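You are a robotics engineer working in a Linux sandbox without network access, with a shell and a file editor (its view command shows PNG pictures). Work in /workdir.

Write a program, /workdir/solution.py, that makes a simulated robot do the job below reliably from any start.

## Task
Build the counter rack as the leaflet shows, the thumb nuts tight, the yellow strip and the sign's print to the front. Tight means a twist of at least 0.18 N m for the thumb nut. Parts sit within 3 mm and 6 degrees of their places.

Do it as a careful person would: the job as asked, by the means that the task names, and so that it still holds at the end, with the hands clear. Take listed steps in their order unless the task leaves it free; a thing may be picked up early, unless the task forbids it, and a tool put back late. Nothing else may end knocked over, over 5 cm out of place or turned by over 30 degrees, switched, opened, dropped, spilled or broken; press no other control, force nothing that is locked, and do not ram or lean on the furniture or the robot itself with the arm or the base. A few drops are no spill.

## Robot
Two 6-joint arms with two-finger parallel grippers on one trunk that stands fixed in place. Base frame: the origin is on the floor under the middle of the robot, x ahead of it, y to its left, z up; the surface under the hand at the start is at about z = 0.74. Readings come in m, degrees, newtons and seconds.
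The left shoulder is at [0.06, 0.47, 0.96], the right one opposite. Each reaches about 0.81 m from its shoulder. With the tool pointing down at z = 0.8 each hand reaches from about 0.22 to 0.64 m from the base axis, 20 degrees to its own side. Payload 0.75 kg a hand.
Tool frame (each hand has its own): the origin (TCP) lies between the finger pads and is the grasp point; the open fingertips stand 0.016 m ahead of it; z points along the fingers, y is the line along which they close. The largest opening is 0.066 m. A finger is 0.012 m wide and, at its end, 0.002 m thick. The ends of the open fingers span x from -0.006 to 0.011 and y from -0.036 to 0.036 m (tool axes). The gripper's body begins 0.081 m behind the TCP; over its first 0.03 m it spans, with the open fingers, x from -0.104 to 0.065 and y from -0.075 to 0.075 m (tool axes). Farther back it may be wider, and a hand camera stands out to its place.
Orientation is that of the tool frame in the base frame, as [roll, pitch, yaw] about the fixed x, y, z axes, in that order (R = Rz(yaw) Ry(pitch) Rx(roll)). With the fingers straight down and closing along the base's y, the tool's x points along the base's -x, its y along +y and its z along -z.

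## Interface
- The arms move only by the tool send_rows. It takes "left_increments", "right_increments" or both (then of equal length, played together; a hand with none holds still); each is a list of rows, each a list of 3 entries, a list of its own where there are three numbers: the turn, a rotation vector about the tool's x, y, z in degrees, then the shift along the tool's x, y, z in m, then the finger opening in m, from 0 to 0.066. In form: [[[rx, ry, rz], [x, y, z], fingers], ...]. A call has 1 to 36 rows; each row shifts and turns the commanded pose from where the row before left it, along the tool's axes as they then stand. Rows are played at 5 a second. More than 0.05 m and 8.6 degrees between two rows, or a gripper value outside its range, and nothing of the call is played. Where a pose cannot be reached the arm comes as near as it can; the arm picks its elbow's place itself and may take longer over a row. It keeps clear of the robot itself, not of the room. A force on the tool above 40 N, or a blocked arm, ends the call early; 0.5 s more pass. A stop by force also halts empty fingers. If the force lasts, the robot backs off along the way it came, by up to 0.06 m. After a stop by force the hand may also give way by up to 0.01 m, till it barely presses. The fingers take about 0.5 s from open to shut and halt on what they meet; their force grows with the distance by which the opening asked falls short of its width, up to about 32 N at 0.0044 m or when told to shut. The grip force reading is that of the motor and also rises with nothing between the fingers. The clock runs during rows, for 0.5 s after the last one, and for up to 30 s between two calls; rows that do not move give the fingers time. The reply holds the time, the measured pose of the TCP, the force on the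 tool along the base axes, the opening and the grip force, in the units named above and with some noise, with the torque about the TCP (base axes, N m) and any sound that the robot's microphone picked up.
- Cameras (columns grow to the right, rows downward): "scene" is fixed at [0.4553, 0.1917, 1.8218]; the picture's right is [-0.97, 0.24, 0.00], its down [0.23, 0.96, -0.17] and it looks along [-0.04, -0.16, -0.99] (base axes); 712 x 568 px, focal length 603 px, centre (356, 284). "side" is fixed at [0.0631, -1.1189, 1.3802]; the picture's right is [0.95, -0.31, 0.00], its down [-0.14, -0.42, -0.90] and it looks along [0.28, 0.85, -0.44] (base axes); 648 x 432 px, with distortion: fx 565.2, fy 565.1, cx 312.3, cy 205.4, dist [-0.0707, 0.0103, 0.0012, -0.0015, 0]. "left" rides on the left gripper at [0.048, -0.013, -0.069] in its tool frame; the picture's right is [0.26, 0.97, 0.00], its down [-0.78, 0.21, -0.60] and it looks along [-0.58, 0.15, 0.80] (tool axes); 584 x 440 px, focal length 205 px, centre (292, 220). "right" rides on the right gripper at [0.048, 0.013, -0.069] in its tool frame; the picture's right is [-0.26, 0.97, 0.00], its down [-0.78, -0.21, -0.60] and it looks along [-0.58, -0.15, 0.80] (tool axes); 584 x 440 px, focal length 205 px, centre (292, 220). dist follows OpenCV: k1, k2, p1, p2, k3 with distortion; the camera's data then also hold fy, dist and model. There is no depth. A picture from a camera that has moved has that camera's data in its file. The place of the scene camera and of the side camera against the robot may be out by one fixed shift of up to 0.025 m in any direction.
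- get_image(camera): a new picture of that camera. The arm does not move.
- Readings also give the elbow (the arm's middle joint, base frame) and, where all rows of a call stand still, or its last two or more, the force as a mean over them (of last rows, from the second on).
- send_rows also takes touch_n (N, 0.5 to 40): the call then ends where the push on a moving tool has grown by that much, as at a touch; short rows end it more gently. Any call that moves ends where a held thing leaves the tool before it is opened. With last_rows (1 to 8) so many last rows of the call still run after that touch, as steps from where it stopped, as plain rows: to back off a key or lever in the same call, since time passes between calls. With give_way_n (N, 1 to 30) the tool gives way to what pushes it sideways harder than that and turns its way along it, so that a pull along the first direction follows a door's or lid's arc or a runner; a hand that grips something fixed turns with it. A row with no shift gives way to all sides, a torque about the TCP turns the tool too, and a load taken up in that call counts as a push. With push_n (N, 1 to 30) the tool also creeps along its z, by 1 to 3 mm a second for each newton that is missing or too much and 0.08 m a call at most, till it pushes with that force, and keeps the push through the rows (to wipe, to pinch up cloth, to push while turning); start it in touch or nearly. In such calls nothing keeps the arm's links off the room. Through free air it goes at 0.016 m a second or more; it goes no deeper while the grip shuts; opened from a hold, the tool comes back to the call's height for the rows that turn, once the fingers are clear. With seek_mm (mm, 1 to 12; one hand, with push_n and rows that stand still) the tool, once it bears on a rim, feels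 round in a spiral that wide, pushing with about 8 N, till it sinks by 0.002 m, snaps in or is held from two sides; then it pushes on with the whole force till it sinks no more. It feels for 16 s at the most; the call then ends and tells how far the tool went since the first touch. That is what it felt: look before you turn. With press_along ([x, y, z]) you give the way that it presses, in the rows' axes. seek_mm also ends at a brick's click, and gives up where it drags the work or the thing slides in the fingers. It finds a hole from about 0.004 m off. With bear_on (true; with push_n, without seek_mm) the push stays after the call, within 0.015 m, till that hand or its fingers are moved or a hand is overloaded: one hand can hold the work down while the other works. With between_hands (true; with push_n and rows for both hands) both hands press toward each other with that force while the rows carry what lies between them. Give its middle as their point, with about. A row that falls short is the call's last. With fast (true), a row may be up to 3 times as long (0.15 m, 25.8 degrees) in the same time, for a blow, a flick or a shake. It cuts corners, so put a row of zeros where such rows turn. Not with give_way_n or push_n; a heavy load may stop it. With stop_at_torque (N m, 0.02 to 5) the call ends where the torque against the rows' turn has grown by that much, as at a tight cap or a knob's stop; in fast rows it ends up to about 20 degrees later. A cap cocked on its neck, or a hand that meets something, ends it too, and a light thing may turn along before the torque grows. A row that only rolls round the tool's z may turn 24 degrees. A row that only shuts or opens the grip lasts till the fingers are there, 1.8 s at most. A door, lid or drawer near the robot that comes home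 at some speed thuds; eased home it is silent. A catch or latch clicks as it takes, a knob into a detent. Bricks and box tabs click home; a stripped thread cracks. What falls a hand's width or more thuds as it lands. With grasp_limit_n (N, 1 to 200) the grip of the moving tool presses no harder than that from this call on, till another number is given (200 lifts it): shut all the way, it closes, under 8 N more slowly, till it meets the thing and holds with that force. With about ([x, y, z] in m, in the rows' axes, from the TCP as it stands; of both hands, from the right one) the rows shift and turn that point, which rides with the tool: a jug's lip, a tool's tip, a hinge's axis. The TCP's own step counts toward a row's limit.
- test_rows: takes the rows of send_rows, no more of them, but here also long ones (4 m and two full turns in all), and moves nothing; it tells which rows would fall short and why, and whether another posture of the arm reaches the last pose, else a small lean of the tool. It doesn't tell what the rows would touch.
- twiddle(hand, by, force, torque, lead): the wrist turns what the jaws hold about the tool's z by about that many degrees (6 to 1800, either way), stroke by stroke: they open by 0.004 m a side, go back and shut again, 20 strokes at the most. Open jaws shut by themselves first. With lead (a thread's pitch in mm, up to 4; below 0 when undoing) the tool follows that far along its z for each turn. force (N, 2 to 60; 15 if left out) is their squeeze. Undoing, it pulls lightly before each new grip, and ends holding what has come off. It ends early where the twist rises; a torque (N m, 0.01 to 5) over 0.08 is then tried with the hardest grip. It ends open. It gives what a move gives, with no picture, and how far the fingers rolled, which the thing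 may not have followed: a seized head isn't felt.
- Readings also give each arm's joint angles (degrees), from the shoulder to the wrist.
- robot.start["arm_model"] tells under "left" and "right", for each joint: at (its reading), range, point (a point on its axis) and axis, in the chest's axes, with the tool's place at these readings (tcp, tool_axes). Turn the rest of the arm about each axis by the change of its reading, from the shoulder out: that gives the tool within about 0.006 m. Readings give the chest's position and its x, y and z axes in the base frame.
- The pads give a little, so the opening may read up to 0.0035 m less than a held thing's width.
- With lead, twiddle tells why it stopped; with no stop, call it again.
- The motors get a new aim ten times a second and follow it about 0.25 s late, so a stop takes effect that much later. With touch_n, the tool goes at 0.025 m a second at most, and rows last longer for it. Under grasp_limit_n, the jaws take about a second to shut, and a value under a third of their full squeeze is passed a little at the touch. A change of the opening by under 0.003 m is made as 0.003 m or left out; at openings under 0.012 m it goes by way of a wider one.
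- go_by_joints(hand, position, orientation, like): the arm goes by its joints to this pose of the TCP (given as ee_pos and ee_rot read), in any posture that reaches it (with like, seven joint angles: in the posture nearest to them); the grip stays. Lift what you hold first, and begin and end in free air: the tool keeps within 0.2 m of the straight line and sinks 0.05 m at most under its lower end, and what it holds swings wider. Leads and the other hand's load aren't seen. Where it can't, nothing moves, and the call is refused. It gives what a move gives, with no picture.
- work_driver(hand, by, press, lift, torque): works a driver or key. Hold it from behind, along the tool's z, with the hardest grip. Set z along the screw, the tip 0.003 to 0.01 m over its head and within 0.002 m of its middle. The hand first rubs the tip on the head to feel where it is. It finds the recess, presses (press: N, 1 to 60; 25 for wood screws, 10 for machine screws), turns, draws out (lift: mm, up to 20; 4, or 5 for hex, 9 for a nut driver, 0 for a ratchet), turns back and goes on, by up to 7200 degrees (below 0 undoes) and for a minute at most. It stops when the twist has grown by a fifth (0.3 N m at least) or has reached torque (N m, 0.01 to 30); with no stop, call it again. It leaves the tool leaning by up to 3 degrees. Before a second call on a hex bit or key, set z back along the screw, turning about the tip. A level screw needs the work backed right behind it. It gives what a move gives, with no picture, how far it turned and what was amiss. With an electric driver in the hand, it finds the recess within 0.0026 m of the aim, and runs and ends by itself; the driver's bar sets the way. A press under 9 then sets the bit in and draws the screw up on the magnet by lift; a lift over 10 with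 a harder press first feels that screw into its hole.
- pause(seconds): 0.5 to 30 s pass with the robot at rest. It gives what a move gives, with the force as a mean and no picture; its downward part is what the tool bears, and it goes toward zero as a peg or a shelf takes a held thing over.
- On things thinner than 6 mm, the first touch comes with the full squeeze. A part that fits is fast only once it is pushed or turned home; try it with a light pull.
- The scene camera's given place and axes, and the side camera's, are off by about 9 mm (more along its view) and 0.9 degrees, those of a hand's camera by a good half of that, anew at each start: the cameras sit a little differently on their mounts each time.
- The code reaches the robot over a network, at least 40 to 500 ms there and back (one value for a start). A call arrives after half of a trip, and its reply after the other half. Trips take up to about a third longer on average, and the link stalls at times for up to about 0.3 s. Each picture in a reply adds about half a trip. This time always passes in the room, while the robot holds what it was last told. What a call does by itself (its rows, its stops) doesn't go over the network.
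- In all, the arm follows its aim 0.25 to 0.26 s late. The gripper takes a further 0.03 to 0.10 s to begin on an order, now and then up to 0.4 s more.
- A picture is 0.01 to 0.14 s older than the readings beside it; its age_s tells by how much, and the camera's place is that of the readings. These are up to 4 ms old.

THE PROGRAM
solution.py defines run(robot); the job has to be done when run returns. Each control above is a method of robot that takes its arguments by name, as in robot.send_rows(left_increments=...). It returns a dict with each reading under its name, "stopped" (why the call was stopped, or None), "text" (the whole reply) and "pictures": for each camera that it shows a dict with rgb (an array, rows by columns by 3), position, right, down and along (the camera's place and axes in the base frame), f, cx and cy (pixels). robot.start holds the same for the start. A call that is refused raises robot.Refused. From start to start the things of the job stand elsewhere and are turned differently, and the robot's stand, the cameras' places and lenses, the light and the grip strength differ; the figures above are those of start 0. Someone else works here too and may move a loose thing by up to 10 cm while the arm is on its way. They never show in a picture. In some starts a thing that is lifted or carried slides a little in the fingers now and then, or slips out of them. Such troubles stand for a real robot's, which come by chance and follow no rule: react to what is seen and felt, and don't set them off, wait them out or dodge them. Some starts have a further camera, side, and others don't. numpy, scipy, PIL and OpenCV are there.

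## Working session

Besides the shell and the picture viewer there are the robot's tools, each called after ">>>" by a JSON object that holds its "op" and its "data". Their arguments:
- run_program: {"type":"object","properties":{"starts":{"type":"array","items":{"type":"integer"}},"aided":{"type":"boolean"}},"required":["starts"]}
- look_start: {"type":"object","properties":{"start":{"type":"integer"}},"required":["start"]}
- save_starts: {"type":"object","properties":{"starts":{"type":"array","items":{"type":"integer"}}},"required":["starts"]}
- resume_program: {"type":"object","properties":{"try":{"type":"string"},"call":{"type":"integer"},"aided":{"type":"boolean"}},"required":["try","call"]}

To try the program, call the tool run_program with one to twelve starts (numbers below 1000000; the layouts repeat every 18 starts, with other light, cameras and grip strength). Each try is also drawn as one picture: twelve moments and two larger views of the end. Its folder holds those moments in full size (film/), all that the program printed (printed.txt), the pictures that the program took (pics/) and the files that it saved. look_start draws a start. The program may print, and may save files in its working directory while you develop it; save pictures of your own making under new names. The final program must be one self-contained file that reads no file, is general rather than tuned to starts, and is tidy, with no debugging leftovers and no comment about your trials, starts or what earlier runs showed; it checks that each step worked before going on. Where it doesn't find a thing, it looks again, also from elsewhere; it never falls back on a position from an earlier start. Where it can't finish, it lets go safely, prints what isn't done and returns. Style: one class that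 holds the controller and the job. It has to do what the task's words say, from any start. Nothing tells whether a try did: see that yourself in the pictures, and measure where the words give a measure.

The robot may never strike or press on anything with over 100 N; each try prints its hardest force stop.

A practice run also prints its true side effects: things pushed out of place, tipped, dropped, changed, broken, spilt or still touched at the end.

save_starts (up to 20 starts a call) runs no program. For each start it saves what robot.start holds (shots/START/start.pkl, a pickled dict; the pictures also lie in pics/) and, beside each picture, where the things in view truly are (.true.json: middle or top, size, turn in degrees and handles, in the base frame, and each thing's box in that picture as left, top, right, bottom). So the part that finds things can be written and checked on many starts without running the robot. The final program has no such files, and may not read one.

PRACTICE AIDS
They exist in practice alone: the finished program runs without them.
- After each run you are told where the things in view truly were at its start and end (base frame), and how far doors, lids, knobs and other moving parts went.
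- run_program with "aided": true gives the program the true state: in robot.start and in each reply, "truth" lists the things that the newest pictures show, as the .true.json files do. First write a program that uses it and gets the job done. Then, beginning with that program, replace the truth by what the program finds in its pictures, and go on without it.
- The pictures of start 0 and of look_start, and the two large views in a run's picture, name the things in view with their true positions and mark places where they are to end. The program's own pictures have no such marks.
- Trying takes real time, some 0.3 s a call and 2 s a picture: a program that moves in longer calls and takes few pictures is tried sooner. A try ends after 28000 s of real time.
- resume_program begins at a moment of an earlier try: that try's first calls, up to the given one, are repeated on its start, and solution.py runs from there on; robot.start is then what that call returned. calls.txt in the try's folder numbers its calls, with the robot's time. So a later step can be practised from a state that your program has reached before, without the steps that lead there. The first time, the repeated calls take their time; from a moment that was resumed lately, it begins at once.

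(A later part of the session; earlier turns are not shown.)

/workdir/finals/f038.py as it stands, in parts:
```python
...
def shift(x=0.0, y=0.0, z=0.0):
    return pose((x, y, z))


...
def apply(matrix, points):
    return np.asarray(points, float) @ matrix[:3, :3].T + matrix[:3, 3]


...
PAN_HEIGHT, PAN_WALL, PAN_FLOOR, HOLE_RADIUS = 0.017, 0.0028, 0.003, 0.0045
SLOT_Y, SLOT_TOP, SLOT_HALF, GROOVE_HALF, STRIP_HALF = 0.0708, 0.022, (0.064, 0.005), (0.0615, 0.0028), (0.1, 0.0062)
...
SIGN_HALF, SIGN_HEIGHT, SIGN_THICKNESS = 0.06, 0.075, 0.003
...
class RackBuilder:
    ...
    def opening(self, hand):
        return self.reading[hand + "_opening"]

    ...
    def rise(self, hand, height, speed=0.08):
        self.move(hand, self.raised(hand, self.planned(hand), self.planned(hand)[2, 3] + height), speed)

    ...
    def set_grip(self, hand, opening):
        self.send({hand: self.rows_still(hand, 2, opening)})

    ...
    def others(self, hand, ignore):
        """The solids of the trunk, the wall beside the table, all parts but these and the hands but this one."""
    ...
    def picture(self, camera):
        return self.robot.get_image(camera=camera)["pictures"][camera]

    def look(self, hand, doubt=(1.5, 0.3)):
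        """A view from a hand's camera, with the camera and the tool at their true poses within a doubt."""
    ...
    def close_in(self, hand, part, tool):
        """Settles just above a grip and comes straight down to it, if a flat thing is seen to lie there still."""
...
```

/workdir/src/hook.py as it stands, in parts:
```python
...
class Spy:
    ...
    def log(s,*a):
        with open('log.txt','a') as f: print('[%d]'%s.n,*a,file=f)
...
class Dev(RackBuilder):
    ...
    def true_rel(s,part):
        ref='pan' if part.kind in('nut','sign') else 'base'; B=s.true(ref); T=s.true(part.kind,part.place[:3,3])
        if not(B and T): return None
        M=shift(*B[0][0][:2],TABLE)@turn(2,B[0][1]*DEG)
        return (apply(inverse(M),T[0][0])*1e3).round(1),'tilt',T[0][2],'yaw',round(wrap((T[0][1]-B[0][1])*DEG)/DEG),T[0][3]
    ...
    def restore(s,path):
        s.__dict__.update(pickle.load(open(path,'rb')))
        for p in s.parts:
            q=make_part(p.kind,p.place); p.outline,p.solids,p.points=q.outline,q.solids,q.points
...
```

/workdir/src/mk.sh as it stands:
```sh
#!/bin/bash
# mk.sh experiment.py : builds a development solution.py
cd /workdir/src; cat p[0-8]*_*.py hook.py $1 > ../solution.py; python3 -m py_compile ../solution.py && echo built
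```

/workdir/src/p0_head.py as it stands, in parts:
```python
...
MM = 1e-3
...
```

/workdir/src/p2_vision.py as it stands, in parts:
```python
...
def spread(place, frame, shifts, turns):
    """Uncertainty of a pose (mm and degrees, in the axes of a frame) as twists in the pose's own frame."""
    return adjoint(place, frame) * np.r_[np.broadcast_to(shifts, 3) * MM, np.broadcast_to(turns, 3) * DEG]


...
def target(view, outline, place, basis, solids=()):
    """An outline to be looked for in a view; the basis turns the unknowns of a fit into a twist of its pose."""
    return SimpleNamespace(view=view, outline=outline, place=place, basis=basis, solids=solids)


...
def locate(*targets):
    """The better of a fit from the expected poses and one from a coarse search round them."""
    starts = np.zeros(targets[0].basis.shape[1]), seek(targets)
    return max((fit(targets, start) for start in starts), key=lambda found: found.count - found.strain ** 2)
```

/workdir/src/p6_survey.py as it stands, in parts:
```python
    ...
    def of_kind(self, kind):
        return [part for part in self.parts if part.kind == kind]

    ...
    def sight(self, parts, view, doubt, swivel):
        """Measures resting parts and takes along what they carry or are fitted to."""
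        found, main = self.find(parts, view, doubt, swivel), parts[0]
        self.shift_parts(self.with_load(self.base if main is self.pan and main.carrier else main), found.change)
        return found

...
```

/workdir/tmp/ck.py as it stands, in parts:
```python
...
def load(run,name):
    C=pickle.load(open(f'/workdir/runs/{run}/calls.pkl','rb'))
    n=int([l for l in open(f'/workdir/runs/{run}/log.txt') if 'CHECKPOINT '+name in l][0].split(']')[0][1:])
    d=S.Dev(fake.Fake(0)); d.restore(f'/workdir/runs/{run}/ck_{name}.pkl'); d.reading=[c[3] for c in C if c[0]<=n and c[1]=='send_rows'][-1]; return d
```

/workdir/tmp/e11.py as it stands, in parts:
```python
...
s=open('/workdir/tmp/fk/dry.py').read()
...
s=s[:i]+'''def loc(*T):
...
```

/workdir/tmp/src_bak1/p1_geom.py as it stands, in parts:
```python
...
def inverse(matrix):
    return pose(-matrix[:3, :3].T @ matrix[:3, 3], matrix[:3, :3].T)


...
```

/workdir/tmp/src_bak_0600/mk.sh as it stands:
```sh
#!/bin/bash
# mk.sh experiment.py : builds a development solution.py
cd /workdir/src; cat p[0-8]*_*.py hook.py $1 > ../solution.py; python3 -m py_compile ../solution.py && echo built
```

```bash
cd /workdir; sed -n '/===== the sign/,$p' runs/037_start77/log.txt | cut -c1-220; grep -n "SLOT\|SIGN\|PAN_FLOOR *=" src/p0_head.py src/p3_parts.py | head -40; ls runs/037_start77/pics | tail -8; ls runs/037_start77/*.jpg | tail -8
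```

```text
[616] ===== the sign t 1514.1 cpu 162
[618]   fit ['left'] sign 122 0.98 strain 1.3 [ 1.3  2.7 -1.6  0.  -0.1  0.4] sd [0.2 0.6 0.9]
[618]   fit ['left'] sign 81 0.63 strain 0.6 [-0.7 -1.9 -0.7 -0.  -0.   0.6] sd [0.2 0.9 1.2]
[618] PICK sign left cost 2.6 lean 24 24 [ -5.  52.  57. -25.  72. -84.] [ -39.   40.   54.  -20.   73. -121.] to [0.4736 0.0151 0.8836]
[620]   fit ['left'] sign 105 0.82 strain 1.1 [-3.5 -1.5 -0.  -0.1 -0.  -0.1] sd [1.7 0.2 1.5]
[622] settle left True 1 [-1.9  0.1 -1.5] -> [-0.5 -0.4 -1.6] [0.1 0.  0. ]
[626]   fit ['left'] sign 71 1.0 strain 1.1 [ 1.3  0.2  1.7 -0.  -0.8  0.1] sd [1.7 0.3 1.4]
[626]   held [ 0.9 -0.2 -1.4  0.   0.9 -0.1] open 0.0019 [([0.609, 0.308, 0.829], -93.0, 1, [0.792, 0.867])]
[629]   fit ['right'] pan+ 304 0.73 strain 1.2 [ 1.8  1.8  1.2 -0.7 -0.8 -0.3] sd [0.2 0.2 0.1]
[630] WATCHER True [-0.214  -0.0242  0.0614] 71
[631]   fit ['left'] pan+ 293 0.73 strain 1.7 [ 2.9  0.8  1.8 -0.5 -0.   0.3] sd [0.3 0.1 0.4]
[632]   fit ['right'] pan+ 302 0.73 strain 0.5 [ 0.1  0.3 -0.2  0.1 -0.  -0.1] sd [0.2 0.2 0.1]
[632]   fit ['left', 'right'] sign 187 0.84 strain 2.9 [ 2.1  0.4  3.1 -0.   0.   0.3] sd [1.  0.3 0.9]
[632]   fit ['left', 'right'] sign 187 0.84 strain 2.0 [ 2.4  0.5 -1.5 -0.1  0.2  0.2] sd [1.1 0.4 1.1]
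[632]   fit ['left', 'right'] sign 187 0.84 strain 2.1 [ 2.4  0.5  4.3 -0.   0.2  0.2] sd [1.1 0.4 1.1]
[632]   fit ['left', 'right'] sign 187 0.84 strain 2.8 [ 2.4  0.5 10.  -0.   0.2  0.2] sd [1.1 0.4 1.1]
[632]   fit ['left', 'right'] sign 189 0.85 strain 3.8 [ 2.4  0.5 15.7 -0.   0.1  0.2] sd [1.1 0.4 1.1]
[632]   fit ['left', 'right'] sign 185 0.83 strain 5.3 [ 2.1  4.6 21.5  3.1  0.1  0.4] sd [1.2 0.4 1.1]
[634] settle left True 1 [-0.  -0.3 -3. ] -> [-0.1 -0.5  0.3] [ 0.1 -0.4 -0.1]
[635]   fit ['left'] pan+ 213 0.69 strain 0.7 [-0.6  0.2 -0.2 -0.2  0.1 -0.1] sd [0.3 0.1 0.3]
[636]   fit ['right'] pan+ 290 0.67 strain 0.7 [0.2 0.2 0.  0.  0.1 0.1] sd [0.2 0.2 0.1]
[636]   fit ['left', 'right'] sign 198 0.83 strain 2.8 [1.4 0.6 1.9 0.2 0.2 0.1] sd [0.9 0.3 0.9]
[636]   fit ['left', 'right'] sign 200 0.83 strain 2.6 [ 1.7  0.6 -3.   0.2  0.3  0. ] sd [1.1 0.4 1.1]
[636]   fit ['left', 'right'] sign 201 0.83 strain 2.5 [ 1.8  0.6  2.9  0.2  0.3 -0. ] sd [1.1 0.4 1.1]
[636]   fit ['left', 'right'] sign 203 0.84 strain 2.9 [1.9 0.6 8.6 0.2 0.3 0. ] sd [1.1 0.4 1.1]
[636]   fit ['left', 'right'] sign 201 0.83 strain 3.8 [ 1.9  0.6 14.3  0.2  0.3  0. ] sd [1.1 0.4 1.1]
[636]   fit ['left', 'right'] sign 199 0.82 strain 4.8 [ 2.1  0.6 20.1  0.3  0.2  0. ] sd [1.1 0.3 1.1]
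[636] miss sign [ 0.9  0.  23.3  0.7  0.2 -0.3] TRUE (array([  0.2,  69.2, 203. ]), 'tilt', 0, 'yaw', 0, [0.906, 0.981])
[640] LOWER 4 of 4 23.0 F [8.0, -5.3, 11.9]
[641]   fit ['left'] pan+ 159 0.69 strain 0.8 [ 0.1  0.2 -0.2 -0.1  0.2 -0.2] sd [0.3 0.2 0.4]
[642]   fit ['right'] pan+ 297 0.72 strain 0.4 [ 0.1  0.2 -0.  -0.   0.1  0.1] sd [0.2 0.2 0.1]
[642]   fit ['left', 'right'] sign 119 0.77 strain 3.4 [ 2.   0.2  2.8 -0.2  0.6 -0. ] sd [1.  0.5 0.9]
[642]   fit ['left', 'right'] sign 115 0.75 strain 2.4 [ 2.6  0.1 -1.7 -0.4  0.8 -0. ] sd [1.1 0.6 1.1]
[642]   fit ['left', 'right'] sign 114 0.75 strain 2.8 [ 2.7  0.3  4.2 -0.3  0.8 -0.1] sd [1.1 0.7 1.1]
[642]   fit ['left', 'right'] sign 114 0.77 strain 3.3 [ 2.6  0.4  9.8 -0.2  1.1  0. ] sd [1.2 0.9 1.1]
[642]   fit ['left', 'right'] sign 114 0.75 strain 4.2 [ 2.8  0.8 15.6  0.2  0.7  0.1] sd [1.1 1.1 1.1]
[642]   fit ['left', 'right'] sign 120 0.79 strain 5.1 [ 2.2  0.5 20.6  0.1  1.9 -0.2] sd [1.2 0.7 1.1]
[642] miss sign [ 1.   1.5  2.1  0.3 -0.1  0.2] TRUE (array([  0. ,  71.2, 181. ]), 'tilt', 0, 'yaw', 0, [0.884, 0.959])
[646]   fit ['right'] pan+ 307 0.74 strain 0.9 [-0.2 -0.5 -0.1 -0.  -0.1 -0.2] sd [0.2 0.2 0.1]
[646]   fit ['right'] sign 92 0.67 strain 1.5 [0.8 1.1 0.6 0.2 0.  0.1] sd [0.3 0.9 0.2]
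[646]   fit ['right'] sign 93 0.67 strain 1.8 [-0.4  0.5 -1.6  1.3  0.2  0.1] sd [0.3 0.9 0.2]
[646] miss sign [0.8 1.1 0.6 0.2 0.  0.1] TRUE (array([  0.3,  67.2, 181. ]), 'tilt', 5, 'yaw', 0, [0.884, 0.959])
[646] CHECKPOINT thesign
[646] ===== clearing the hands t 1579.2 cpu 180
[648] CHECKPOINT clearingthehands
src/p3_parts.py:99:BOARD, POST_BOARD_HALF, SIGN_BOARD_HALF = 0.01, (0.115, 0.085), (0.1, 0.05)
src/p3_parts.py:104:SLOT_Y, SLOT_TOP, SLOT_HALF, GROOVE_HALF, STRIP_HALF = 0.0708, 0.022, (0.064, 0.005), (0.0615, 0.0028), (0.1, 0.0062)
src/p3_parts.py:108:SIGN_HALF, SIGN_HEIGHT, SIGN_THICKNESS = 0.06, 0.075, 0.003
src/p3_parts.py:115:               box((0, SLOT_Y, SLOT_TOP / 2), (*SLOT_HALF, SLOT_TOP / 2))]
src/p3_parts.py:123:SIGN_SOLIDS = [box((0, 0, SIGN_HEIGHT / 2), (SIGN_HALF, SIGN_THICKNESS / 2, SIGN_HEIGHT / 2))]
src/p3_parts.py:167:             block_outline((0, SLOT_Y), *SLOT_HALF, PAN_FLOOR, SLOT_TOP, eye, ANY, BRIGHT, -BRIGHT),
src/p3_parts.py:171:        edges += [line((x, y, PAN_FLOOR), (x, y, SLOT_TOP), (-x, 0, 0), ANY, 2 * MM)
src/p3_parts.py:172:                  for x, y in grid((-1, 1), (-1, 1)) * SLOT_HALF + (0, SLOT_Y)]
src/p3_parts.py:174:        groove = rectangle((0, SLOT_Y, SLOT_TOP), *GROOVE_HALF, -BRIGHT, 4 * MM)
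src/p3_parts.py:175:        edges.append(groove[facing(groove, eye) | (abs(eye[1] - SLOT_Y) < 0.2 * eye[2])])
src/p3_parts.py:218:    upright = shift(z=SIGN_HEIGHT / 2) @ turn(0, np.pi / 2)
src/p3_parts.py:219:    local, half = apply(inverse(upright), eye), SIGN_THICKNESS / 2
src/p3_parts.py:220:    faces = [rectangle((0, 0, z), SIGN_HALF, SIGN_HEIGHT / 2, YELLOW, 3 * MM) for z in (-half, half)]
src/p3_parts.py:240:    return np.vstack([board_outline(*SIGN_BOARD_HALF, eye), *bores])
src/p3_parts.py:249:    "sign": (sign_outline, SIGN_SOLIDS),
src/p3_parts.py:252:    "sign board": (sign_board_outline, [box((0, 0, BOARD / 2), (*SIGN_BOARD_HALF, BOARD / 2)),
693_right.json
693_right.png
698_left.json
698_left.png
699_right.json
699_right.png
703_right.json
703_right.png
runs/037_start77/v636_pan+.jpg
runs/037_start77/v636_sign.jpg
runs/037_start77/v641_pan+.jpg
runs/037_start77/v641_sign.jpg
runs/037_start77/v642_pan+.jpg
runs/037_start77/v642_sign.jpg
runs/037_start77/v646_pan+.jpg
runs/037_start77/v646_sign.jpg
```

```bash
cd /workdir; cat src/p5_control.py
```

```text
class RackBuilder:
    """Controls both arms, measures with the cameras and does the job."""

    def __init__(self, robot):
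        self.robot = robot
        self.reading = robot.start
        self.arms = {}
        for hand in HANDS:
            self.arms[hand] = SimpleNamespace(grip=OPEN, offset=np.zeros(6), rated_mount=None, mount=None,
                                              held=None, hold=None, grasp=None)
            self.lose_aim(hand)
        self.scene_fix = self.table_edge = self.table_top = self.table_spots = None
        self.watcher = self.watched = self.rack_doubt = None
        self.reserved, self.not_nuts = [], []
        self.base, self.pan, self.leaflet, post_board, sign_board = self.parts = [
            make_part(kind, np.eye(4)) for kind in ("base", "pan", "leaflet", "post board", "sign board")]
        self.guard = make_part("guard", shift(0, STAND_Y, BOARD), sign_board)
        self.sign = make_part("sign", shift(0, HOLDER_Y, BOARD), sign_board)
        self.parts += [self.guard, self.sign] + [make_part("post", shift(x, y, BOARD), post_board) for x, y in CUPS]

    # ---------------------------------------------------------------- readings

    def read_pose(self, hand):
        rotation = Rotation.from_euler("xyz", self.reading[hand + "_ee_rot"], degrees=True)
        return pose(self.reading[hand + "_ee_pos"], rotation.as_matrix())

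    def read_joints(self, hand):
        return backward(hand, self.read_pose(hand))

    def joints(self, hand):
        return self.read_joints(hand) + self.arms[hand].offset

    def tool(self, hand):
        return forward(hand, self.joints(hand))

    def opening(self, hand):
        return self.reading[hand + "_opening"]

    # ---------------------------------------------------------------- moving

    def rows_to(self, hand, aim, pieces):
        """Rows that take the commanded pose to these joint aims, rounded as the robot rounds them."""
        arm, rows = self.arms[hand], []
        for left in range(pieces, 0, -1):
            step = to_twist(inverse(arm.command) @ forward(hand, aim)) / left
            turning, shifting = np.round(step[3:] / DEG, 2), np.round(step[:3], 4)
            rows.append([turning.tolist(), shifting.tolist(), arm.grip])
            arm.command = arm.command @ from_twist(np.r_[shifting, turning * DEG])
        arm.aim = np.array(aim)
        return rows

    def rows_along(self, aims):
        """Rows that take one or both arms through lists of joint aims."""
        rows = {hand: [] for hand in aims}
        for targets in zip(*aims.values()):
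            steps = np.array([to_twist(inverse(self.arms[hand].command) @ forward(hand, aim))
                              for hand, aim in zip(aims, targets)])
            pieces = 1 + int(max(norm(steps[:, :3]).max() / 0.049, norm(steps[:, 3:]).max() / (8.4 * DEG)))
            for hand, aim in zip(aims, targets):
                rows[hand] += self.rows_to(hand, aim, pieces)
        return rows

    def rows_still(self, hand, count, opening=None):
        """Rows that leave the arm at rest and may open or shut the fingers."""
        arm = self.arms[hand]
        arm.grip = arm.grip if opening is None else opening
        return [[[0, 0, 0], [0, 0, 0], arm.grip]] * count

    def rows_roll(self, hand, angle, step):
        """Rows that only roll the tool, in steps of at most this size."""
        arm, count = self.arms[hand], 1 + int(abs(angle) / step)
        degrees = round(float(angle / count / DEG), 2)
        rolled = np.eye(6)[5] * count * degrees * DEG
        arm.command, arm.aim, arm.goal = arm.command @ turn(2, rolled[5]), arm.aim + rolled, arm.goal + rolled
        return [[[0, 0, degrees], [0, 0, 0], arm.grip]] * count

    def send(self, rows, **options):
        """Plays each hand's rows and tells whether they got to their end; a stop not asked for is a fault."""
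        for first in range(0, max(map(len, rows.values())), 36):
            chunk, played = {hand + "_increments": part[first:first + 36] for hand, part in rows.items()}, False
            try:
                self.reading = self.robot.send_rows(**chunk, **options)
                stop = self.reading["stopped"] or ""
                played = not stop and not any("out of reach" in key for key in self.reading)
            finally:
                for hand in () if played else rows:
                    self.lose_aim(hand)
            if "left the tool" in stop:
                for hand in rows:
                    if hand + " hand" in stop or len(rows) == 1:
                        self.lose_part(hand)
            if stop and not ("stop_at_torque" in options and "torque" in stop):
                raise RuntimeError(stop)
            if not played:
                return False
        return True

    def play(self, aims, rest=0):
        return self.send({hand: rows + self.rows_still(hand, rest) for hand, rows in self.rows_along(aims).items()})

    def lose_aim(self, hand):
        """After a call that left the commanded pose unknown, takes it to be where the arm rests."""
        arm = self.arms[hand]
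        arm.goal, arm.way, arm.bias, arm.aim_known = self.joints(hand), np.zeros(6), np.zeros(6), False
        arm.aim = self.aim_for(hand, arm.goal)
        arm.command = forward(hand, arm.aim)

    def regain_aim(self, hand):
        """Lets the robot's own planner take up the aim, which makes the commanded pose known again."""
        arm = self.arms[hand]
        angles = Rotation.from_matrix(arm.command[:3, :3]).as_euler("xyz", degrees=True)
        self.reading = self.robot.go_by_joints(hand=hand, position=arm.command[:3, 3].tolist(),
                                               orientation=angles.tolist())
        arm.aim_known = not self.reading["stopped"]

    def aim_for(self, hand, q):
        arm = self.arms[hand]
        return q - arm.offset + lag(q, arm.way) + arm.bias

    def aims_along(self, paths, speed):
        """Aims for paths of true joint angles, easing in and out and leading each joint by its friction."""
        effort = 1e-9
        for hand, path in paths.items():
            tools = [forward(hand, q) for q in path]
            steps = np.array([to_twist(inverse(a) @ b) for a, b in zip(tools, tools[1:])])
            effort = np.maximum(effort, np.maximum(norm(steps[:, :3]) / (0.2 * speed), norm(steps[:, 3:]) / (8 * DEG)))
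        done = np.r_[0, np.cumsum(effort)]
        count = int(done[-1]) + 3
        pace = np.minimum(1, np.minimum(np.arange(1, count + 1) / 2, np.arange(count, 0, -1) / 3))
        aims = {hand: [] for hand in paths}
        for hand, path in paths.items():
            arm = self.arms[hand]
            for mark in np.cumsum(pace) / pace.sum() * done[-1]:
                q = np.array([np.interp(mark, done, column) for column in np.transpose(path)])
                arm.way = np.clip(arm.way + (q - arm.goal) / (0.06 * DEG), -1, 1)
                arm.goal = q
                aims[hand].append(self.aim_for(hand, q))
        return aims

    def follow(self, paths, speed=0.2, rest=1):
        return self.play(self.aims_along(paths, speed), rest)

    def planned(self, hand):
        """The pose that the tool was last sent to."""
        return forward(hand, self.arms[hand].goal)

    def straight(self, hand, goal):
        start = self.planned(hand)
        count = 2 + int(norm(to_twist(inverse(start) @ goal) * [1, 1, 1, 0.15, 0.15, 0.15]) / 0.01)
        return [backward(hand, blend(start, goal, share)) for share in np.linspace(0, 1, count)]

    def move(self, hand, goal, speed=0.08, rest=1):
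        return self.follow({hand: self.straight(hand, goal)}, speed, rest)

    def rise(self, hand, height, speed=0.08):
        self.move(hand, self.raised(hand, self.planned(hand), self.planned(hand)[2, 3] + height), speed)

    def settle(self, hand, goal, point=PINCH, across=0.7 * MM, angle=0.8 * DEG):
        """Brings a point of the tool frame to where the goal has it.

        The joints stick, so small nudges don't work. The arm backs off upwards and comes again with
        every joint turning, which repeats well, and takes the last miss into account.
        """
        arm, q = self.arms[hand], backward(hand, goal)
        weights = 1 / np.array([across, across, 2 * MM, angle, angle, angle])
        rates = jacobian(hand, q, apply(goal, point)) * weights[:, None]
        run = q - backward(hand, self.raised(hand, goal, goal[2, 3] + 0.008))
        limit = (3 if arm.held else 1.2) * DEG

        def miss(target):
            tool = self.tool(hand)
            return np.r_[apply(target, point) - apply(tool, point), to_twist(target @ inverse(tool))[3:]] * weights

        for attempt in range(6):
            error = miss(goal)
            if max(norm(error[:2]), abs(error[2]), norm(error[3:])) < 1 + 0.15 * attempt:
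                if norm(q - arm.goal) > 1e-6:
                    arm.bias, arm.goal = arm.bias + arm.goal - q, q
                return True
            way = np.where(np.abs(run) > 0.1 * DEG, np.sign(run), np.where(arm.way < 0, -1, 1))
            step = np.linalg.solve(rates.T @ rates + np.eye(6) / DEG ** 2, rates.T @ miss(self.planned(hand)))
            arm.bias = np.clip(arm.bias + (0.9 if attempt < 2 else 0.6) * step * (arm.way == way), -limit, limit)
            start = q - way * np.maximum(np.abs(run), 0.45 * DEG)
            aims = [aim for leg in ([arm.goal, start], [start, q]) for aim in self.aims_along({hand: leg}, 0.03)[hand]]
            if not self.play({hand: aims}, rest=2):
                break
        return False

    def pressing_aim(self, hand, force):
        """The aim that leads the joints by as much as makes the tool press with this force."""
        arm = self.arms[hand]
        lead = jacobian(hand, arm.goal, self.planned(hand)[:3, 3])[:3].T @ force / STIFFNESS
        return arm.goal - arm.offset + lag(arm.goal, np.clip(lead / (0.3 * DEG), -1, 1)) + arm.bias + lead

    def relax(self, hand):
        """Takes the aim back to where the arm stands, so that it presses no more."""
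        arm = self.arms[hand]
        arm.goal, arm.way = self.joints(hand), np.zeros(6)
        self.play({hand: np.linspace(arm.aim, self.aim_for(hand, arm.goal), 4)[1:]})

    def set_grip(self, hand, opening):
        self.send({hand: self.rows_still(hand, 2, opening)})

    # ---------------------------------------------------------------- keeping clear

    def others(self, hand, ignore):
        """The solids of the trunk, the wall beside the table, all parts but these and the hands but this one."""
        for holder, arm in self.arms.items():
            if arm.held:
                arm.held.place = self.tool(holder) @ arm.hold
        hands = [other for other in HANDS if other != hand and other not in ignore]
        return (TRUNK_SOLIDS + moved(self.leaflet.place, WALL_SOLIDS) + solids_of(without(self.parts, ignore))
                + self.reserved + [solid for other in hands for solid in arm_solids(other, self.tool(other))])

    def clearances(self, hand, tools, opening, ignore=(), loaded=True):
        """How far the hand, with what it holds, is from everything else at each of these poses."""
        arm, points = self.arms[hand], hand_points(opening)
        if arm.held and loaded:
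            points = np.vstack([points, apply(arm.hold, arm.held.points)])
        swept = np.vstack([part for tool in tools for part in (apply(tool, points), forearm_points(hand, tool))])
        gaps = distances(swept, TABLE_SOLIDS + self.others(hand, [arm.held, *ignore]), 0.05).reshape(len(tools), -1)
        return (gaps - np.r_[0.04 * np.clip(-points[:, 2], 0, 0.1), np.zeros(len(FOREARM_POINTS))]).min(1)

    def raised(self, hand, tool, height):
        """The pose lifted to a height and drawn towards the shoulder as far as the reach demands."""
        lifted = shift(z=max(0, height - tool[2, 3])) @ tool
        wrist = to_wrist(hand, lifted)
        reach = np.clip(norm(to_wrist(hand, tool)), REACH - 0.01, REACH + 3 * MM)
        excess = norm(wrist[:2]) - np.sqrt(max(reach ** 2 - wrist[2] ** 2, 0.01))
        return shift(*(-max(excess, 0) * unit(wrist[:2]))) @ lifted

    def route(self, hand, start, goal, height, side):
        """Joint angles by way of a height; ends that lie farther left than the side are drawn in to it up there."""
        legs = []
        for tool in (start, goal):
            rises = np.linspace(tool[2, 3], height, 1 + max(0, int((height - tool[2, 3]) / 0.01)))
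            steps = [(0, z) for z in rises] + [(y, height) for y in np.arange(0.01, tool[1, 3] - side, 0.01)]
            legs.append([backward(hand, self.raised(hand, shift(y=-y) @ tool, z)) for y, z in steps])
        up, down = legs
        across = np.linspace(up[-1], down[-1], 2 + int(np.abs(up[-1] - down[-1]).max() / (3 * DEG)))
        return np.clip(up + list(across) + down[::-1], JOINT_LOW - DEG, JOINT_HIGH + DEG)

    def best_route(self, hand, goal, opening, ignore=()):
        """The lowest route that keeps clear of everything known, and by how much it falls short of that."""
        start, routes = self.planned(hand), []
        heights = np.r_[0, np.arange(min(start[2, 3], goal[2, 3]) + 0.02, 1.12, 0.02)]
        for side, height in product((1, self.leaflet.place[1, 3] + 0.42), heights):
            path = self.route(hand, start, goal, height, side)
            tools = np.array([forward(hand, q) for q in path])
            gaps = self.clearances(hand, tools, opening, ignore)
            # Near its ends a route may pass closer to things, as far as the ends themselves do.
            needed = np.min([max(gaps[end], 0) - 3 * MM + 0.4 * norm(tools[:, :2, 3] - tools[end, :2, 3])
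                             + 0.04 * norm(tools[:, :3, 0] - tools[end, :3, 0]) for end in (0, -1)], 0)
            needed[:4] = np.minimum(needed[:4], gaps[0] - 3 * MM)
            routes.append(((np.minimum(needed, 0.025) - gaps).max(), path))
            if routes[-1][0] <= 0:
                break
        return min(routes, key=lambda route: route[0])

    def travel(self, hand, goal, grip=None, rest=2, other_stays=False):
        """Goes to a pose through free air; the other hand makes way if need be, unless it has to stay."""
        arm, opening = self.arms[hand], max(self.opening(hand), grip or 0)
        lack, path = self.best_route(hand, goal, opening)
        if lack > 0 and not other_stays and self.park(OTHER[hand], other_stays=True):
            lack, path = self.best_route(hand, goal, opening)
        if lack > 0.012:
            raise RuntimeError("the %s hand has no clear way" % hand)
        if not arm.aim_known:
            self.regain_aim(hand)
        if not arm.held:
            arm.bias = np.zeros(6)
        arm.grip = arm.grip if grip is None else grip
        if not self.follow({hand: path}, rest=rest):
            raise RuntimeError("the %s arm fell short on its way" % hand)

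    def park(self, hand, other_stays=False):
        """Takes a hand out to its side; tells whether it had to move."""
        options = [pointing(hand, (0.3, y * SIDE[hand], 1.05), np.pi) for y in (0.66, 0.6, 0.54, 0.48)]
        aside = options[np.argmax(np.minimum(self.clearances(hand, options, OPEN, HANDS), 0.045))]
        away = norm(aside[:3, 3] - self.tool(hand)[:3, 3]) > 0.04
        if away:
            self.travel(hand, aside, rest=0, other_stays=other_stays)
        return away

    def make_room(self, hand, spot):
        """Parks the other hand if it is near a spot where this one is to work."""
        if norm((self.tool(OTHER[hand])[:3, 3] - spot)[:2]) < 0.36:
            self.park(OTHER[hand])

    # ---------------------------------------------------------------- seeing

    def picture(self, camera):
        return self.robot.get_image(camera=camera)["pictures"][camera]

    def look(self, hand, doubt=(1.5, 0.3)):
        """A view from a hand's camera, with the camera and the tool at their true poses within a doubt."""
        arm, picture = self.arms[hand], self.picture(hand)
        if arm.rated_mount is None:
            arm.mount = arm.rated_mount = inverse(self.read_pose(hand)) @ camera_pose(picture)
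        joints = backward(hand, camera_pose(picture) @ inverse(arm.rated_mount))
        tool = forward(hand, joints + arm.offset)
        view = make_view(picture, tool @ arm.mount)
        view.hand, view.joints, view.tool, view.opening, view.doubt = hand, joints, tool, self.opening(hand), doubt
        mask_fingers(view, tool, view.opening)
        return view

    def vantage(self, hand, points, span, yaw=0, lean=0, ignore=(), aside=0, around=()):
        """A clear pose from which the hand's camera sees all the points, with what is around them in its picture.

        It comes as near as it can to this distance, heading (from the shoulder's side) and lean, in degrees.
        """
        points = np.reshape(points, (-1, 3))
        framed = np.vstack([points, np.reshape(around, (-1, 3))])
        centre, screens = framed.mean(0), self.others(hand, ignore)
        inward = heading(SHOULDER[hand] - centre) + aside * DEG
        options = grid((0, 0.03, 0.06, 0.1, 0.14), (0, 30, -30, 60, -60, 90, -90, 180), np.arange(0, 80, 8),
                       (0, 20, -20, 40, -40, 65, -65))
        costs = np.abs(options - [0, 0, lean, 0]) @ [30, 1 / 40, 1 / 12, 1 / 45]
        for farther, spin, tilt, swing in options[np.argsort(costs, kind="stable")]:
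            spot = LENS + (span + farther) * np.array([-0.16, 0, 1])
            tool = (pose(centre) @ turn(2, inward + swing * DEG) @ turn(1, tilt * DEG)
                    @ turn(2, (yaw + spin - swing) * DEG) @ turn(0, np.pi) @ pose(-spot))
            x, y, z = (apply(inverse(tool), framed) - LENS).T
            if ((x < 0.14 * z) & (x > -0.5 * z) & (np.abs(y) < 0.6 * z)).all() and reachable(hand, tool, REACH - 0.012):
                eye = apply(tool, LENS)
                covered = (hidden(points + 0.016 * unit(eye - points), eye, screens).any()
                           or hidden(framed, eye, TRUNK_SOLIDS, 0.015).any())
                if not covered and self.clearances(hand, [tool], OPEN, [h for h in ignore if h in HANDS]) > 0.025:
                    return tool
        raise RuntimeError("the %s hand can't get a view" % hand)

    def find_mount(self, view):
        """Finds from the fingers' outline how the camera sits on the hand."""
        arm = self.arms[view.hand]
        view.camera, view.free = arm.rated_mount, np.ones_like(view.free)
        fingers = [target(view, lambda eye: finger_outline(view.opening), np.eye(4),
                          spread(np.eye(4), arm.rated_mount, 5, 0.35))]
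        found = fit(fingers, seek(fingers, scales=(10, 7, 5, 3, 2, 1.5)))
        if found.share < 0.6:
            raise RuntimeError("the %s fingers aren't seen" % view.hand)
        arm.mount = inverse(found.place) @ arm.rated_mount
        arm.fingers = (arm.mount, found.information)
        view.camera, view.slopes = view.tool @ arm.mount, {}
        mask_fingers(view, view.tool, view.opening)

    def solve_offsets(self, base, sightings):
        """Fits joint offsets, camera mounts and the base's place to views of the base; gives the misfits."""
        def root(information, floor):
            return np.linalg.inv(np.linalg.cholesky(np.linalg.inv(information + np.eye(6)) + floor @ floor.T))

        def unpack(x):
            for i, hand in enumerate(HANDS):
                arm = self.arms[hand]
                arm.offset = x[12 * i:12 * i + 6]
                if arm.rated_mount is not None:
                    arm.mount = arm.rated_mount @ from_twist(x[12 * i + 6:12 * i + 12])
            base.place = shift(*x[24:27]) @ first @ turn(2, x[27])

        def residuals(x):
            unpack(x)
            terms = [weight @ to_twist(inverse(seen) @ inverse(forward(hand, q + self.arms[hand].offset)
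                                                               @ self.arms[hand].mount) @ base.place)
                     for (hand, q, seen, _), weight in zip(sightings, weights)]
            terms += [weight @ to_twist(self.arms[hand].fingers[0] @ inverse(self.arms[hand].mount))
                      for hand, weight in finger_weights.items()]
            return np.r_[np.ravel(terms), x / scale]

        first = level(base.place, TABLE)
        scale = np.r_[np.tile(np.r_[[1.5 * DEG] * 6, [5 * MM] * 3, [0.35 * DEG] * 3], 2), 0.02, 0.02, 0.001, 0.1]
        weights = [root(information, spread(seen, np.eye(4), 0.5, 0.1)) for _, _, seen, information in sightings]
        finger_weights = {hand: root(self.arms[hand].fingers[1], spread(np.eye(4), np.eye(4), 0.3, 0.15))
                          for hand in {sighting[0] for sighting in sightings}}
        solution = least_squares(residuals, np.zeros(28), x_scale=scale, loss="soft_l1", f_scale=2)
        return norm(residuals(solution.x)[:6 * len(sightings)].reshape(-1, 6))

    def calibrate(self, base):
        """Views the base from several sides with each hand to learn where the hands truly are."""
        sightings = []
        for hand in HANDS:
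            for k, (roll, span, tilt) in enumerate(((0, 0.27, 0), (70, 0.22, 0), (140, 0.25, 16), (-90, 0.24, 8))):
                self.travel(hand, self.vantage(hand, base.place[:3, 3], span, SIDE[hand] * roll, tilt, [base]), OPEN)
                view = self.look(hand)
                if k == 0:
                    self.find_mount(view)
                doubt = (10, 2.2) if k == 0 else (5, 1.2)
                basis = np.hstack([spread(base.place, view.camera, *doubt),
                                   spread(base.place, base.place, (doubt[0], doubt[0], 0), (0, 0, doubt[1]))])
                found = locate(target(view, base.outline, base.place, basis, self.others(hand, [base])))
                if found.share > 0.45 and found.count > 80:
                    sightings.append((hand, view.joints, inverse(view.camera) @ found.place, found.information))
                    self.solve_offsets(base, sightings)
                    self.arms[hand].goal = self.joints(hand)
            self.park(hand)
            if sum(sighting[0] == hand for sighting in sightings) < 3:
                raise RuntimeError("the %s hand doesn't see the base" % hand)
```

```bash
cd /workdir; cat > tmp/sg.py <<'E'
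import pickle,glob,re,numpy as np
np.set_printoptions(precision=1,suppress=True,linewidth=200)
for d in sorted(glob.glob('runs/03[3-7]_start*')):
    try: L=open(d+'/log.txt').read(); C=pickle.load(open(d+'/calls.pkl','rb'))
    except Exception: continue
    if '===== the sign' not in L: continue
    L=L[L.index('===== the sign'):]
    m=re.findall(r'\[(\d+)\] miss sign (\[.*?\]) TRUE (.*)',L); h=re.findall(r'PICK sign (\w+) cost \S+ lean (\d+) (\d+)',L)
    if len(m)<2 or 'None' in m[-1][2]: continue
    hand=h[-1][0]; n0,n1=int(m[-2][0]),int(m[-1][0])
    print(d,h[-1],m[-2][2][7:45],'=>',m[-1][2][7:45])
    R=[c for c in C if n0<=c[0]<=n1 and hand+'_ee_pos' in c[3]]
    p0=np.array(R[0][3][hand+'_ee_pos']); 
    print('     ',[ (c[0],((np.array(c[3][hand+'_ee_pos'])-p0)*1e3).round(1).tolist()) for c in R[1:3]], R[0][3][hand+'_wrist_force'],R[1][3][hand+'_wrist_force'])
E
python3 tmp/sg.py
```

```text
runs/033_start19 ('left', '24', '24') [  0.,  70., 182.]), 'tilt', 0, 'yaw', => [  0.,  71., 181.]), 'tilt', 0, 'yaw',
      [(658, [0.0, 0.0, 0.1]), (659, [-13.1, 12.9, 52.0])] [13.2, -11.5, 2.9] [-2.0, 2.2, -1.1]
runs/033_start21 ('left', '24', '24') [ -1.,  71., 182.]), 'tilt', 0, 'yaw', => [ -1.,  70., 181.]), 'tilt', 0, 'yaw',
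      [(693, [0.0, 0.0, 0.4]), (694, [-11.8, 13.0, 47.3])] [-11.6, 11.4, -5.3] [-4.5, 4.8, -1.8]
runs/033_start26 ('left', '24', '25') [  1.,  69., 181.]), 'tilt', 2, 'yaw', => [  1.,  72., 181.]), 'tilt', 3, 'yaw',
      [(798, [-0.1, 0.1, 0.0]), (799, [0.0, -0.1, 50.9])] [6.6, -5.7, 0.8] [5.7, -5.9, 0.3]
runs/033_start27 ('left', '0', '1') [  1.,  71., 181.]), 'tilt', 0, 'yaw', => [  1.,  71., 181.]), 'tilt', 0, 'yaw',
      [(745, [-0.2, -0.1, 0.4]), (746, [-0.3, -0.9, 50.8])] [-1.3, 1.6, -1.9] [-3.5, 4.0, -3.6]
runs/033_start43 ('left', '0', '0') [  0.,  71., 183.]), 'tilt', 1, 'yaw', => [  0.,  70., 181.]), 'tilt', 0, 'yaw',
      [(692, [0.4, 0.3, 0.2]), (693, [-8.2, 8.7, 51.3])] [-4.4, 5.1, -3.1] [1.0, -0.1, 0.3]
runs/034_start26 ('left', '24', '24') [  0.2,  71. , 181. ]), 'tilt', 0, 'ya => [  0.2,  71. , 181. ]), 'tilt', 0, 'ya
      [(803, [0.0, 0.0, 0.2]), (804, [0.6, -0.1, 49.3])] [-1.9, 1.3, -2.5] [-6.6, 4.1, -3.6]
runs/034_start35 ('left', '26', '24') [  1.2,  70. , 181. ]), 'tilt', 1, 'ya => [  0.3,  72. , 181. ]), 'tilt', 3, 'ya
      [(793, [0.2, -0.1, -0.3]), (794, [-0.5, 0.6, 50.4])] [11.1, -9.4, 2.5] [9.9, -8.1, 3.3]
runs/034_start39 ('left', '24', '24') [  0.3,  71.1, 184. ]), 'tilt', 1, 'ya => [  0.2,  72.1, 181. ]), 'tilt', 3, 'ya
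      [(697, [-0.7, 0.4, 0.1]), (698, [-9.4, 8.3, 53.5])] [10.1, -9.3, 1.8] [0.2, 0.1, -1.9]
runs/034_start40 ('left', '0', '1') [  1.4,  70. , 181. ]), 'tilt', 2, 'ya => [  1.4,  68. , 181. ]), 'tilt', 5, 'ya
      [(646, [0.1, -0.2, 0.0]), (647, [-0.4, 0.3, 55.4])] [4.7, -5.3, 3.8] [5.2, -4.8, 1.3]
runs/034_start41 ('left', '24', '24') [ -0.9,  70.1, 182. ]), 'tilt', 1, 'ya => [ -1. ,  71.1, 181. ]), 'tilt', 0, 'ya
      [(682, [0.1, -0.6, 3.7]), (683, [-12.0, 10.2, 55.3])] [-7.6, 7.0, -4.6] [5.8, -4.3, 1.5]
runs/034_start42 ('left', '0', '1') [ -0.7,  70.1, 183. ]), 'tilt', 1, 'ya => [  0.2,  72.1, 181. ]), 'tilt', 5, 'ya
      [(639, [-0.4, 0.7, 0.5]), (640, [-10.7, 11.5, 53.8])] [2.0, -2.6, -1.4] [-3.0, 4.1, -3.7]
runs/034_start45 ('left', '0', '0') [ -1.3,  72. , 181. ]), 'tilt', 0, 'ya => [ -0.2,  71. , 181. ]), 'tilt', 0, 'ya
      [(629, [-0.1, 0.0, 0.1]), (630, [0.9, -0.2, 53.8])] [-5.4, 6.1, -4.7] [0.5, -1.3, 0.3]
runs/034_start48 ('left', '24', '24') [  0.,  71., 182.]), 'tilt', 1, 'yaw', => [  0.,  70., 181.]), 'tilt', 0, 'yaw',
      [(656, [-0.7, 0.1, 0.3]), (657, [-14.6, 13.8, 49.8])] [-2.0, 2.4, -3.0] [-4.8, 3.4, -2.9]
runs/035_start20 ('left', '26', '24') [  0.,  71., 181.]), 'tilt', 0, 'yaw', => [  0.,  71., 181.]), 'tilt', 0, 'yaw',
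      [(700, [0.0, -0.1, 0.2]), (701, [1.5, -0.6, 53.2])] [-5.4, 3.6, -3.3] [-1.1, 1.4, -1.8]
runs/035_start36 ('left', '24', '24') [  1.1,  70.2, 181. ]), 'tilt', 0, 'ya => [  1.1,  70.2, 181. ]), 'tilt', 0, 'ya
      [(702, [0.0, 0.0, 0.2]), (703, [-0.6, 1.1, 51.2])] [1.0, -0.6, -1.3] [1.9, -1.3, -1.0]
runs/035_start46 ('left', '14', '13') [  1.,  71., 181.]), 'tilt', 1, 'yaw', => [  1.,  70., 181.]), 'tilt', 0, 'yaw',
      [(814, [2.1, -0.2, 0.5]), (815, [2.3, 0.2, 46.5])] [-11.6, 9.4, -5.1] [-6.8, 4.1, -2.2]
runs/035_start57 ('left', '25', '24') [ -1. ,  71.1, 182. ]), 'tilt', 0, 'ya => [ -1.9,  70. , 181. ]), 'tilt', 0, 'ya
      [(649, [0.0, -0.1, 0.3]), (650, [-4.0, 4.9, 55.7])] [-7.7, 6.5, -3.7] [-0.1, 0.1, -1.5]
runs/035_start59 ('left', '24', '24') [  1. ,  71.2, 181. ]), 'tilt', 0, 'ya => [  1.2,  68.3, 181. ]), 'tilt', 4, 'ya
      [(746, [0.7, -0.5, -0.4]), (747, [-0.3, -0.3, 48.1])] [-8.5, 7.5, -4.8] [9.3, -6.9, 2.1]
runs/035_start62 ('left', '25', '24') [ -0.2,  71. , 181. ]), 'tilt', 0, 'ya => [ -0.2,  71. , 181. ]), 'tilt', 0, 'ya
      [(658, [-0.2, 0.2, 0.2]), (659, [0.7, 0.2, 50.7])] [5.7, -4.7, 0.8] [-0.6, -0.1, -1.2]
runs/035_start63 ('left', '0', '1') [ -0.8,  70. , 181. ]), 'tilt', 1, 'ya => [ -0.8,  70. , 181. ]), 'tilt', 0, 'ya
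      [(612, [-0.1, 0.2, 0.0]), (613, [0.7, 0.3, 51.3])] [-6.1, 5.9, -4.4] [1.4, -1.2, 0.5]
runs/035_start67 ('left', '14', '13') [  1.2,  70. , 181. ]), 'tilt', 0, 'ya => [  0.2,  71. , 181. ]), 'tilt', 0, 'ya
      [(668, [0.2, -0.1, 0.5]), (669, [0.1, -0.6, 50.0])] [-8.6, 8.2, -4.6] [-6.1, 7.1, -3.9]
runs/035_start69 ('left', '24', '24') [  1.,  70., 181.]), 'tilt', 0, 'yaw', => [  1.,  70., 181.]), 'tilt', 0, 'yaw',
      [(639, [-0.5, 0.7, 1.1]), (640, [0.7, 0.6, 53.5])] [1.5, -2.0, -1.5] [0.5, -2.1, -1.7]
runs/036_start29 ('left', '24', '24') [  0.2,  70. , 182. ]), 'tilt', 2, 'ya => [  0.2,  70. , 181. ]), 'tilt', 0, 'ya
      [(778, [0.2, 0.3, 0.0]), (779, [-0.1, 0.2, 50.4])] [-2.8, 1.9, -3.8] [1.7, -0.6, -0.7]
runs/036_start44 ('left', '25', '24') [ -1.,  71., 184.]), 'tilt', 3, 'yaw', => [  0.,  71., 181.]), 'tilt', 0, 'yaw',
      [(694, [0.3, -0.3, 0.4]), (695, [1.0, -0.1, 52.9])] [-5.4, 3.5, -4.3] [3.9, -3.9, 0.6]
runs/036_start47 ('left', '24', '24') [ -1.,  71., 181.]), 'tilt', 0, 'yaw', => [ -1.,  71., 181.]), 'tilt', 0, 'yaw',
      [(703, [1.2, 0.4, -0.1]), (704, [-1.4, 0.5, 50.6])] [2.4, -2.6, 0.3] [-1.0, 1.2, -1.8]
runs/036_start55 ('left', '24', '24') [  1.5,  71.1, 182. ]), 'tilt', 1, 'ya => [  0.5,  71.1, 181. ]), 'tilt', 0, 'ya
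      [(869, [0.0, -0.1, 0.3]), (870, [-5.0, 4.7, 53.4])] [0.8, -1.4, -1.8] [4.7, -2.8, -0.1]
runs/036_start56 ('left', '26', '24') [  1.,  71., 181.]), 'tilt', 0, 'yaw', => [  1.,  71., 181.]), 'tilt', 0, 'yaw',
      [(670, [0.1, 0.0, 0.2]), (671, [-0.7, 0.6, 51.0])] [3.0, -1.7, -1.5] [0.3, -0.5, -1.9]
runs/036_start58 ('left', '0', '1') [  1.4,  70. , 181. ]), 'tilt', 1, 'ya => [  1.5,  71. , 181. ]), 'tilt', 0, 'ya
      [(643, [0.1, -0.4, 0.1]), (644, [-0.5, -0.4, 50.8])] [1.0, -2.1, 1.2] [2.0, -1.2, -0.7]
runs/036_start60 ('left', '0', '1') [  0. ,  71.2, 182. ]), 'tilt', 1, 'ya => [  0. ,  71.2, 181. ]), 'tilt', 0, 'ya
      [(676, [0.1, 0.0, 0.1]), (677, [-0.4, 0.0, 47.7])] [2.8, -3.6, 1.3] [-1.2, -0.3, -0.9]
runs/036_start61 ('left', '0', '0') [ -1.,  70., 181.]), 'tilt', 0, 'yaw', => [ -2.,  71., 181.]), 'tilt', 0, 'yaw',
      [(621, [0.2, -0.1, 0.2]), (622, [0.3, -0.3, 49.1])] [-3.5, 2.2, -1.2] [-2.2, 2.0, -1.2]
runs/036_start71 ('left', '26', '25') [  0.,  70., 182.]), 'tilt', 0, 'yaw', => [  0.,  72., 182.]), 'tilt', 3, 'yaw',
      [(781, [-0.1, 0.1, -0.2]), (782, [-13.9, 13.5, 53.3])] [11.0, -9.6, 2.8] [6.9, -6.7, 2.8]
runs/037_start29 ('left', '24', '25') [  1.2,  69. , 182. ]), 'tilt', 1, 'ya => [  1.2,  71. , 181. ]), 'tilt', 0, 'ya
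      [(762, [0.5, 0.1, -0.1]), (763, [-2.0, 1.0, 54.7])] [0.6, -0.7, -2.0] [4.5, -4.8, -0.7]
runs/037_start50 ('left', '0', '0') [  0.2,  71. , 181. ]), 'tilt', 0, 'ya => [  0.2,  71. , 181. ]), 'tilt', 0, 'ya
      [(865, [0.2, -0.2, 1.6]), (866, [0.6, 0.1, 51.4])] [-9.4, 9.1, -6.5] [-8.3, 9.0, -5.3]
runs/037_start66 ('left', '24', '24') [  1.,  71., 181.]), 'tilt', 0, 'yaw', => [  0.,  71., 181.]), 'tilt', 0, 'yaw',
      [(656, [-0.5, 0.5, 0.3]), (657, [-0.2, 0.2, 50.1])] [-6.2, 4.5, -3.4] [-6.1, 5.0, -3.8]
runs/037_start72 ('left', '24', '24') [  1.1,  70.2, 181. ]), 'tilt', 0, 'ya => [  1. ,  72.2, 181. ]), 'tilt', 3, 'ya
      [(715, [0.0, -0.3, 1.5]), (716, [0.9, 0.7, 51.4])] [-3.8, 1.3, -3.4] [-11.0, 8.2, -5.1]
runs/037_start73 ('left', '24', '24') [  1.,  71., 181.]), 'tilt', 0, 'yaw', => [  0.,  70., 181.]), 'tilt', 0, 'yaw',
      [(728, [0.4, 0.4, 0.1]), (729, [0.5, 1.1, 51.9])] [-5.2, 4.8, -3.8] [4.6, -2.2, -0.4]
runs/037_start74 ('left', '26', '24') [  0.,  71., 181.]), 'tilt', 0, 'yaw', => [ -1.,  71., 181.]), 'tilt', 0, 'yaw',
      [(662, [0.1, 0.1, 0.1]), (663, [0.4, -0.1, 49.7])] [-1.2, 0.6, -1.5] [7.1, -5.4, 1.2]
runs/037_start75 ('left', '24', '24') [  0.,  71., 181.]), 'tilt', 0, 'yaw', => [  0.,  71., 181.]), 'tilt', 0, 'yaw',
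      [(614, [0.0, 0.6, 0.0]), (615, [1.7, 0.3, 49.3])] [-1.8, 1.6, -1.8] [0.9, 0.0, -2.2]
runs/037_start76 ('left', '0', '1') [ -0.8,  71. , 181. ]), 'tilt', 1, 'ya => [  0.2,  70. , 181. ]), 'tilt', 0, 'ya
      [(622, [0.2, -0.4, -0.5]), (623, [-0.5, -0.1, 50.1])] [0.3, -0.2, 0.1] [2.2, -2.4, 1.0]
runs/037_start77 ('left', '24', '24') [  0. ,  71.2, 181. ]), 'tilt', 0, 'ya => [  0.3,  67.2, 181. ]), 'tilt', 5, 'ya
      [(644, [0.4, -0.2, 1.1]), (645, [0.6, 0.6, 51.4])] [-8.0, 6.4, -4.0] [-6.3, 6.1, -3.2]
runs/037_start78 ('left', '0', '1') [ -0.8,  71. , 181. ]), 'tilt', 1, 'ya => [ -0.8,  71. , 181. ]), 'tilt', 0, 'ya
      [(855, [-0.7, 0.6, 0.3]), (856, [0.0, 0.3, 51.6])] [-3.3, 3.2, -2.3] [-7.6, 7.6, -3.6]
runs/037_start79 ('left', '12', '12') [ -0.3,  72. , 184. ]), 'tilt', 2, 'ya => [ -0.2,  68. , 181. ]), 'tilt', 5, 'ya
      [(688, [0.3, 0.0, 1.3]), (689, [0.8, -0.4, 52.6])] [-8.7, 7.1, -4.8] [-6.7, 6.3, -4.9]
```

```bash
cd /workdir; cat > src/xd.py <<'E'
def experiment(s):
    s.restore('/workdir/runs/037_start77/ck_thesign.pkl')
    hand='left'; arm=s.arms[hand]; sign=s.sign; rack=[s.pan]+s.of_kind('nut'); local=shift(0,SLOT_Y,PAN_FLOOR)
    grip=inverse(arm.hold)
    def measure(note):
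        view=s.look(hand); s.quiet=True; s.sight(rack,view,3,1); s.quiet=False; seat=s.pan.place@local
        f=locate(target(view,sign.outline,seat,spread(seat,seat,(2,0.7,0.5),(3,0.5,0.5)),s.others(hand,[sign])))
        s.log('M',note,'middle',(apply(inverse(seat)@f.place,(0,0,SIGN_HEIGHT/2))*1e3).round(1),s.true_rel(sign)[:3])
    def truth(note):
        s.picture('right'); s.log('  T',note,s.opening(hand),s.true_rel(sign)[:3])
    measure('start')
    for k,(aside,gap) in enumerate([(0,0.005),(3,0),(0,0.005),(-3,0),(0,0.005),(-3,0),(0,0),(3,0),(0,0.004),(-3,0),(0,0.006),(0,0),(0,0)]):
        s.close_in(hand,sign,s.pan.place@local@shift(y=aside*MM)@grip)
        s.set_grip(hand,gap); truth('shut %s %s'%(aside,gap))
        s.set_grip(hand,0.034); truth('open')
        s.rise(hand,0.05)
        measure(k)
E
bash src/mk.sh xd.py; grep -n "def locate" -A22 src/p2_vision.py; grep -n "def sight" -B22 -A16 src/p6_survey.py
```

```text
built
259:def locate(*targets):
260-    """The better of a fit from the expected poses and one from a coarse search round them."""
261-    starts = np.zeros(targets[0].basis.shape[1]), seek(targets)
262-    return max((fit(targets, start) for start in starts), key=lambda found: found.count - found.strain ** 2)
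263-
7-    def with_load(self, part):
8-        return [part] + [other for other in self.parts if other.carrier is part]
9-
10-    def shift_parts(self, parts, change):
11-        for part in parts:
12-            part.place = change @ part.place
13-
14-    def find(self, parts, view, doubt, swivel, guess=None, sway=0, least=0.45):
15-        """Fits resting parts as one to a view; they may be this far (mm, degrees) from where they are expected."""
16-        guess = parts[0].place if guess is None else guess
17-        basis = combined(spread(guess, pose(guess[:3, 3]), (doubt, doubt, 1.5), (0.2, 0.2, swivel)),
18-                         spread(guess, guess @ shift(z=0.012), 0, (sway, 0, 0)))
19-        if parts[0].kind in FLAT:
20-            basis = combined(basis, spread(guess, view.camera, *view.doubt))
21-        found = locate(target(view, joined(parts), guess, basis, self.others(view.hand, parts)))
22-        found.seen = found.count >= 8 and found.share >= (least if found.count >= 15 else 0.7)
23-        found.gone = found.share < 0.35 and found.count > 150 * found.share
24-        if not found.seen:
25-            found.place, found.doubt = guess, basis
26-        found.change = found.place @ inverse(parts[0].place)
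27-        return found
28-
29:    def sight(self, parts, view, doubt, swivel):
30-        """Measures resting parts and takes along what they carry or are fitted to."""
31-        found, main = self.find(parts, view, doubt, swivel), parts[0]
32-        self.shift_parts(self.with_load(self.base if main is self.pan and main.carrier else main), found.change)
33-        return found
34-
35-    def overhead(self):
36-        picture = self.picture("scene")
37-        fix, doubt = (np.eye(4), (12, 0.3)) if self.scene_fix is None else (self.scene_fix, (3, 0.3))
38-        view = make_view(picture, fix @ camera_pose(picture))
39-        view.hand, view.doubt = None, doubt
40-        return view
41-
42-    def overviews(self):
43-        """Views of the table: from the scene camera, and then, if more are wanted, from each hand."""
44-        for hand in HANDS:
45-            self.park(hand)
```

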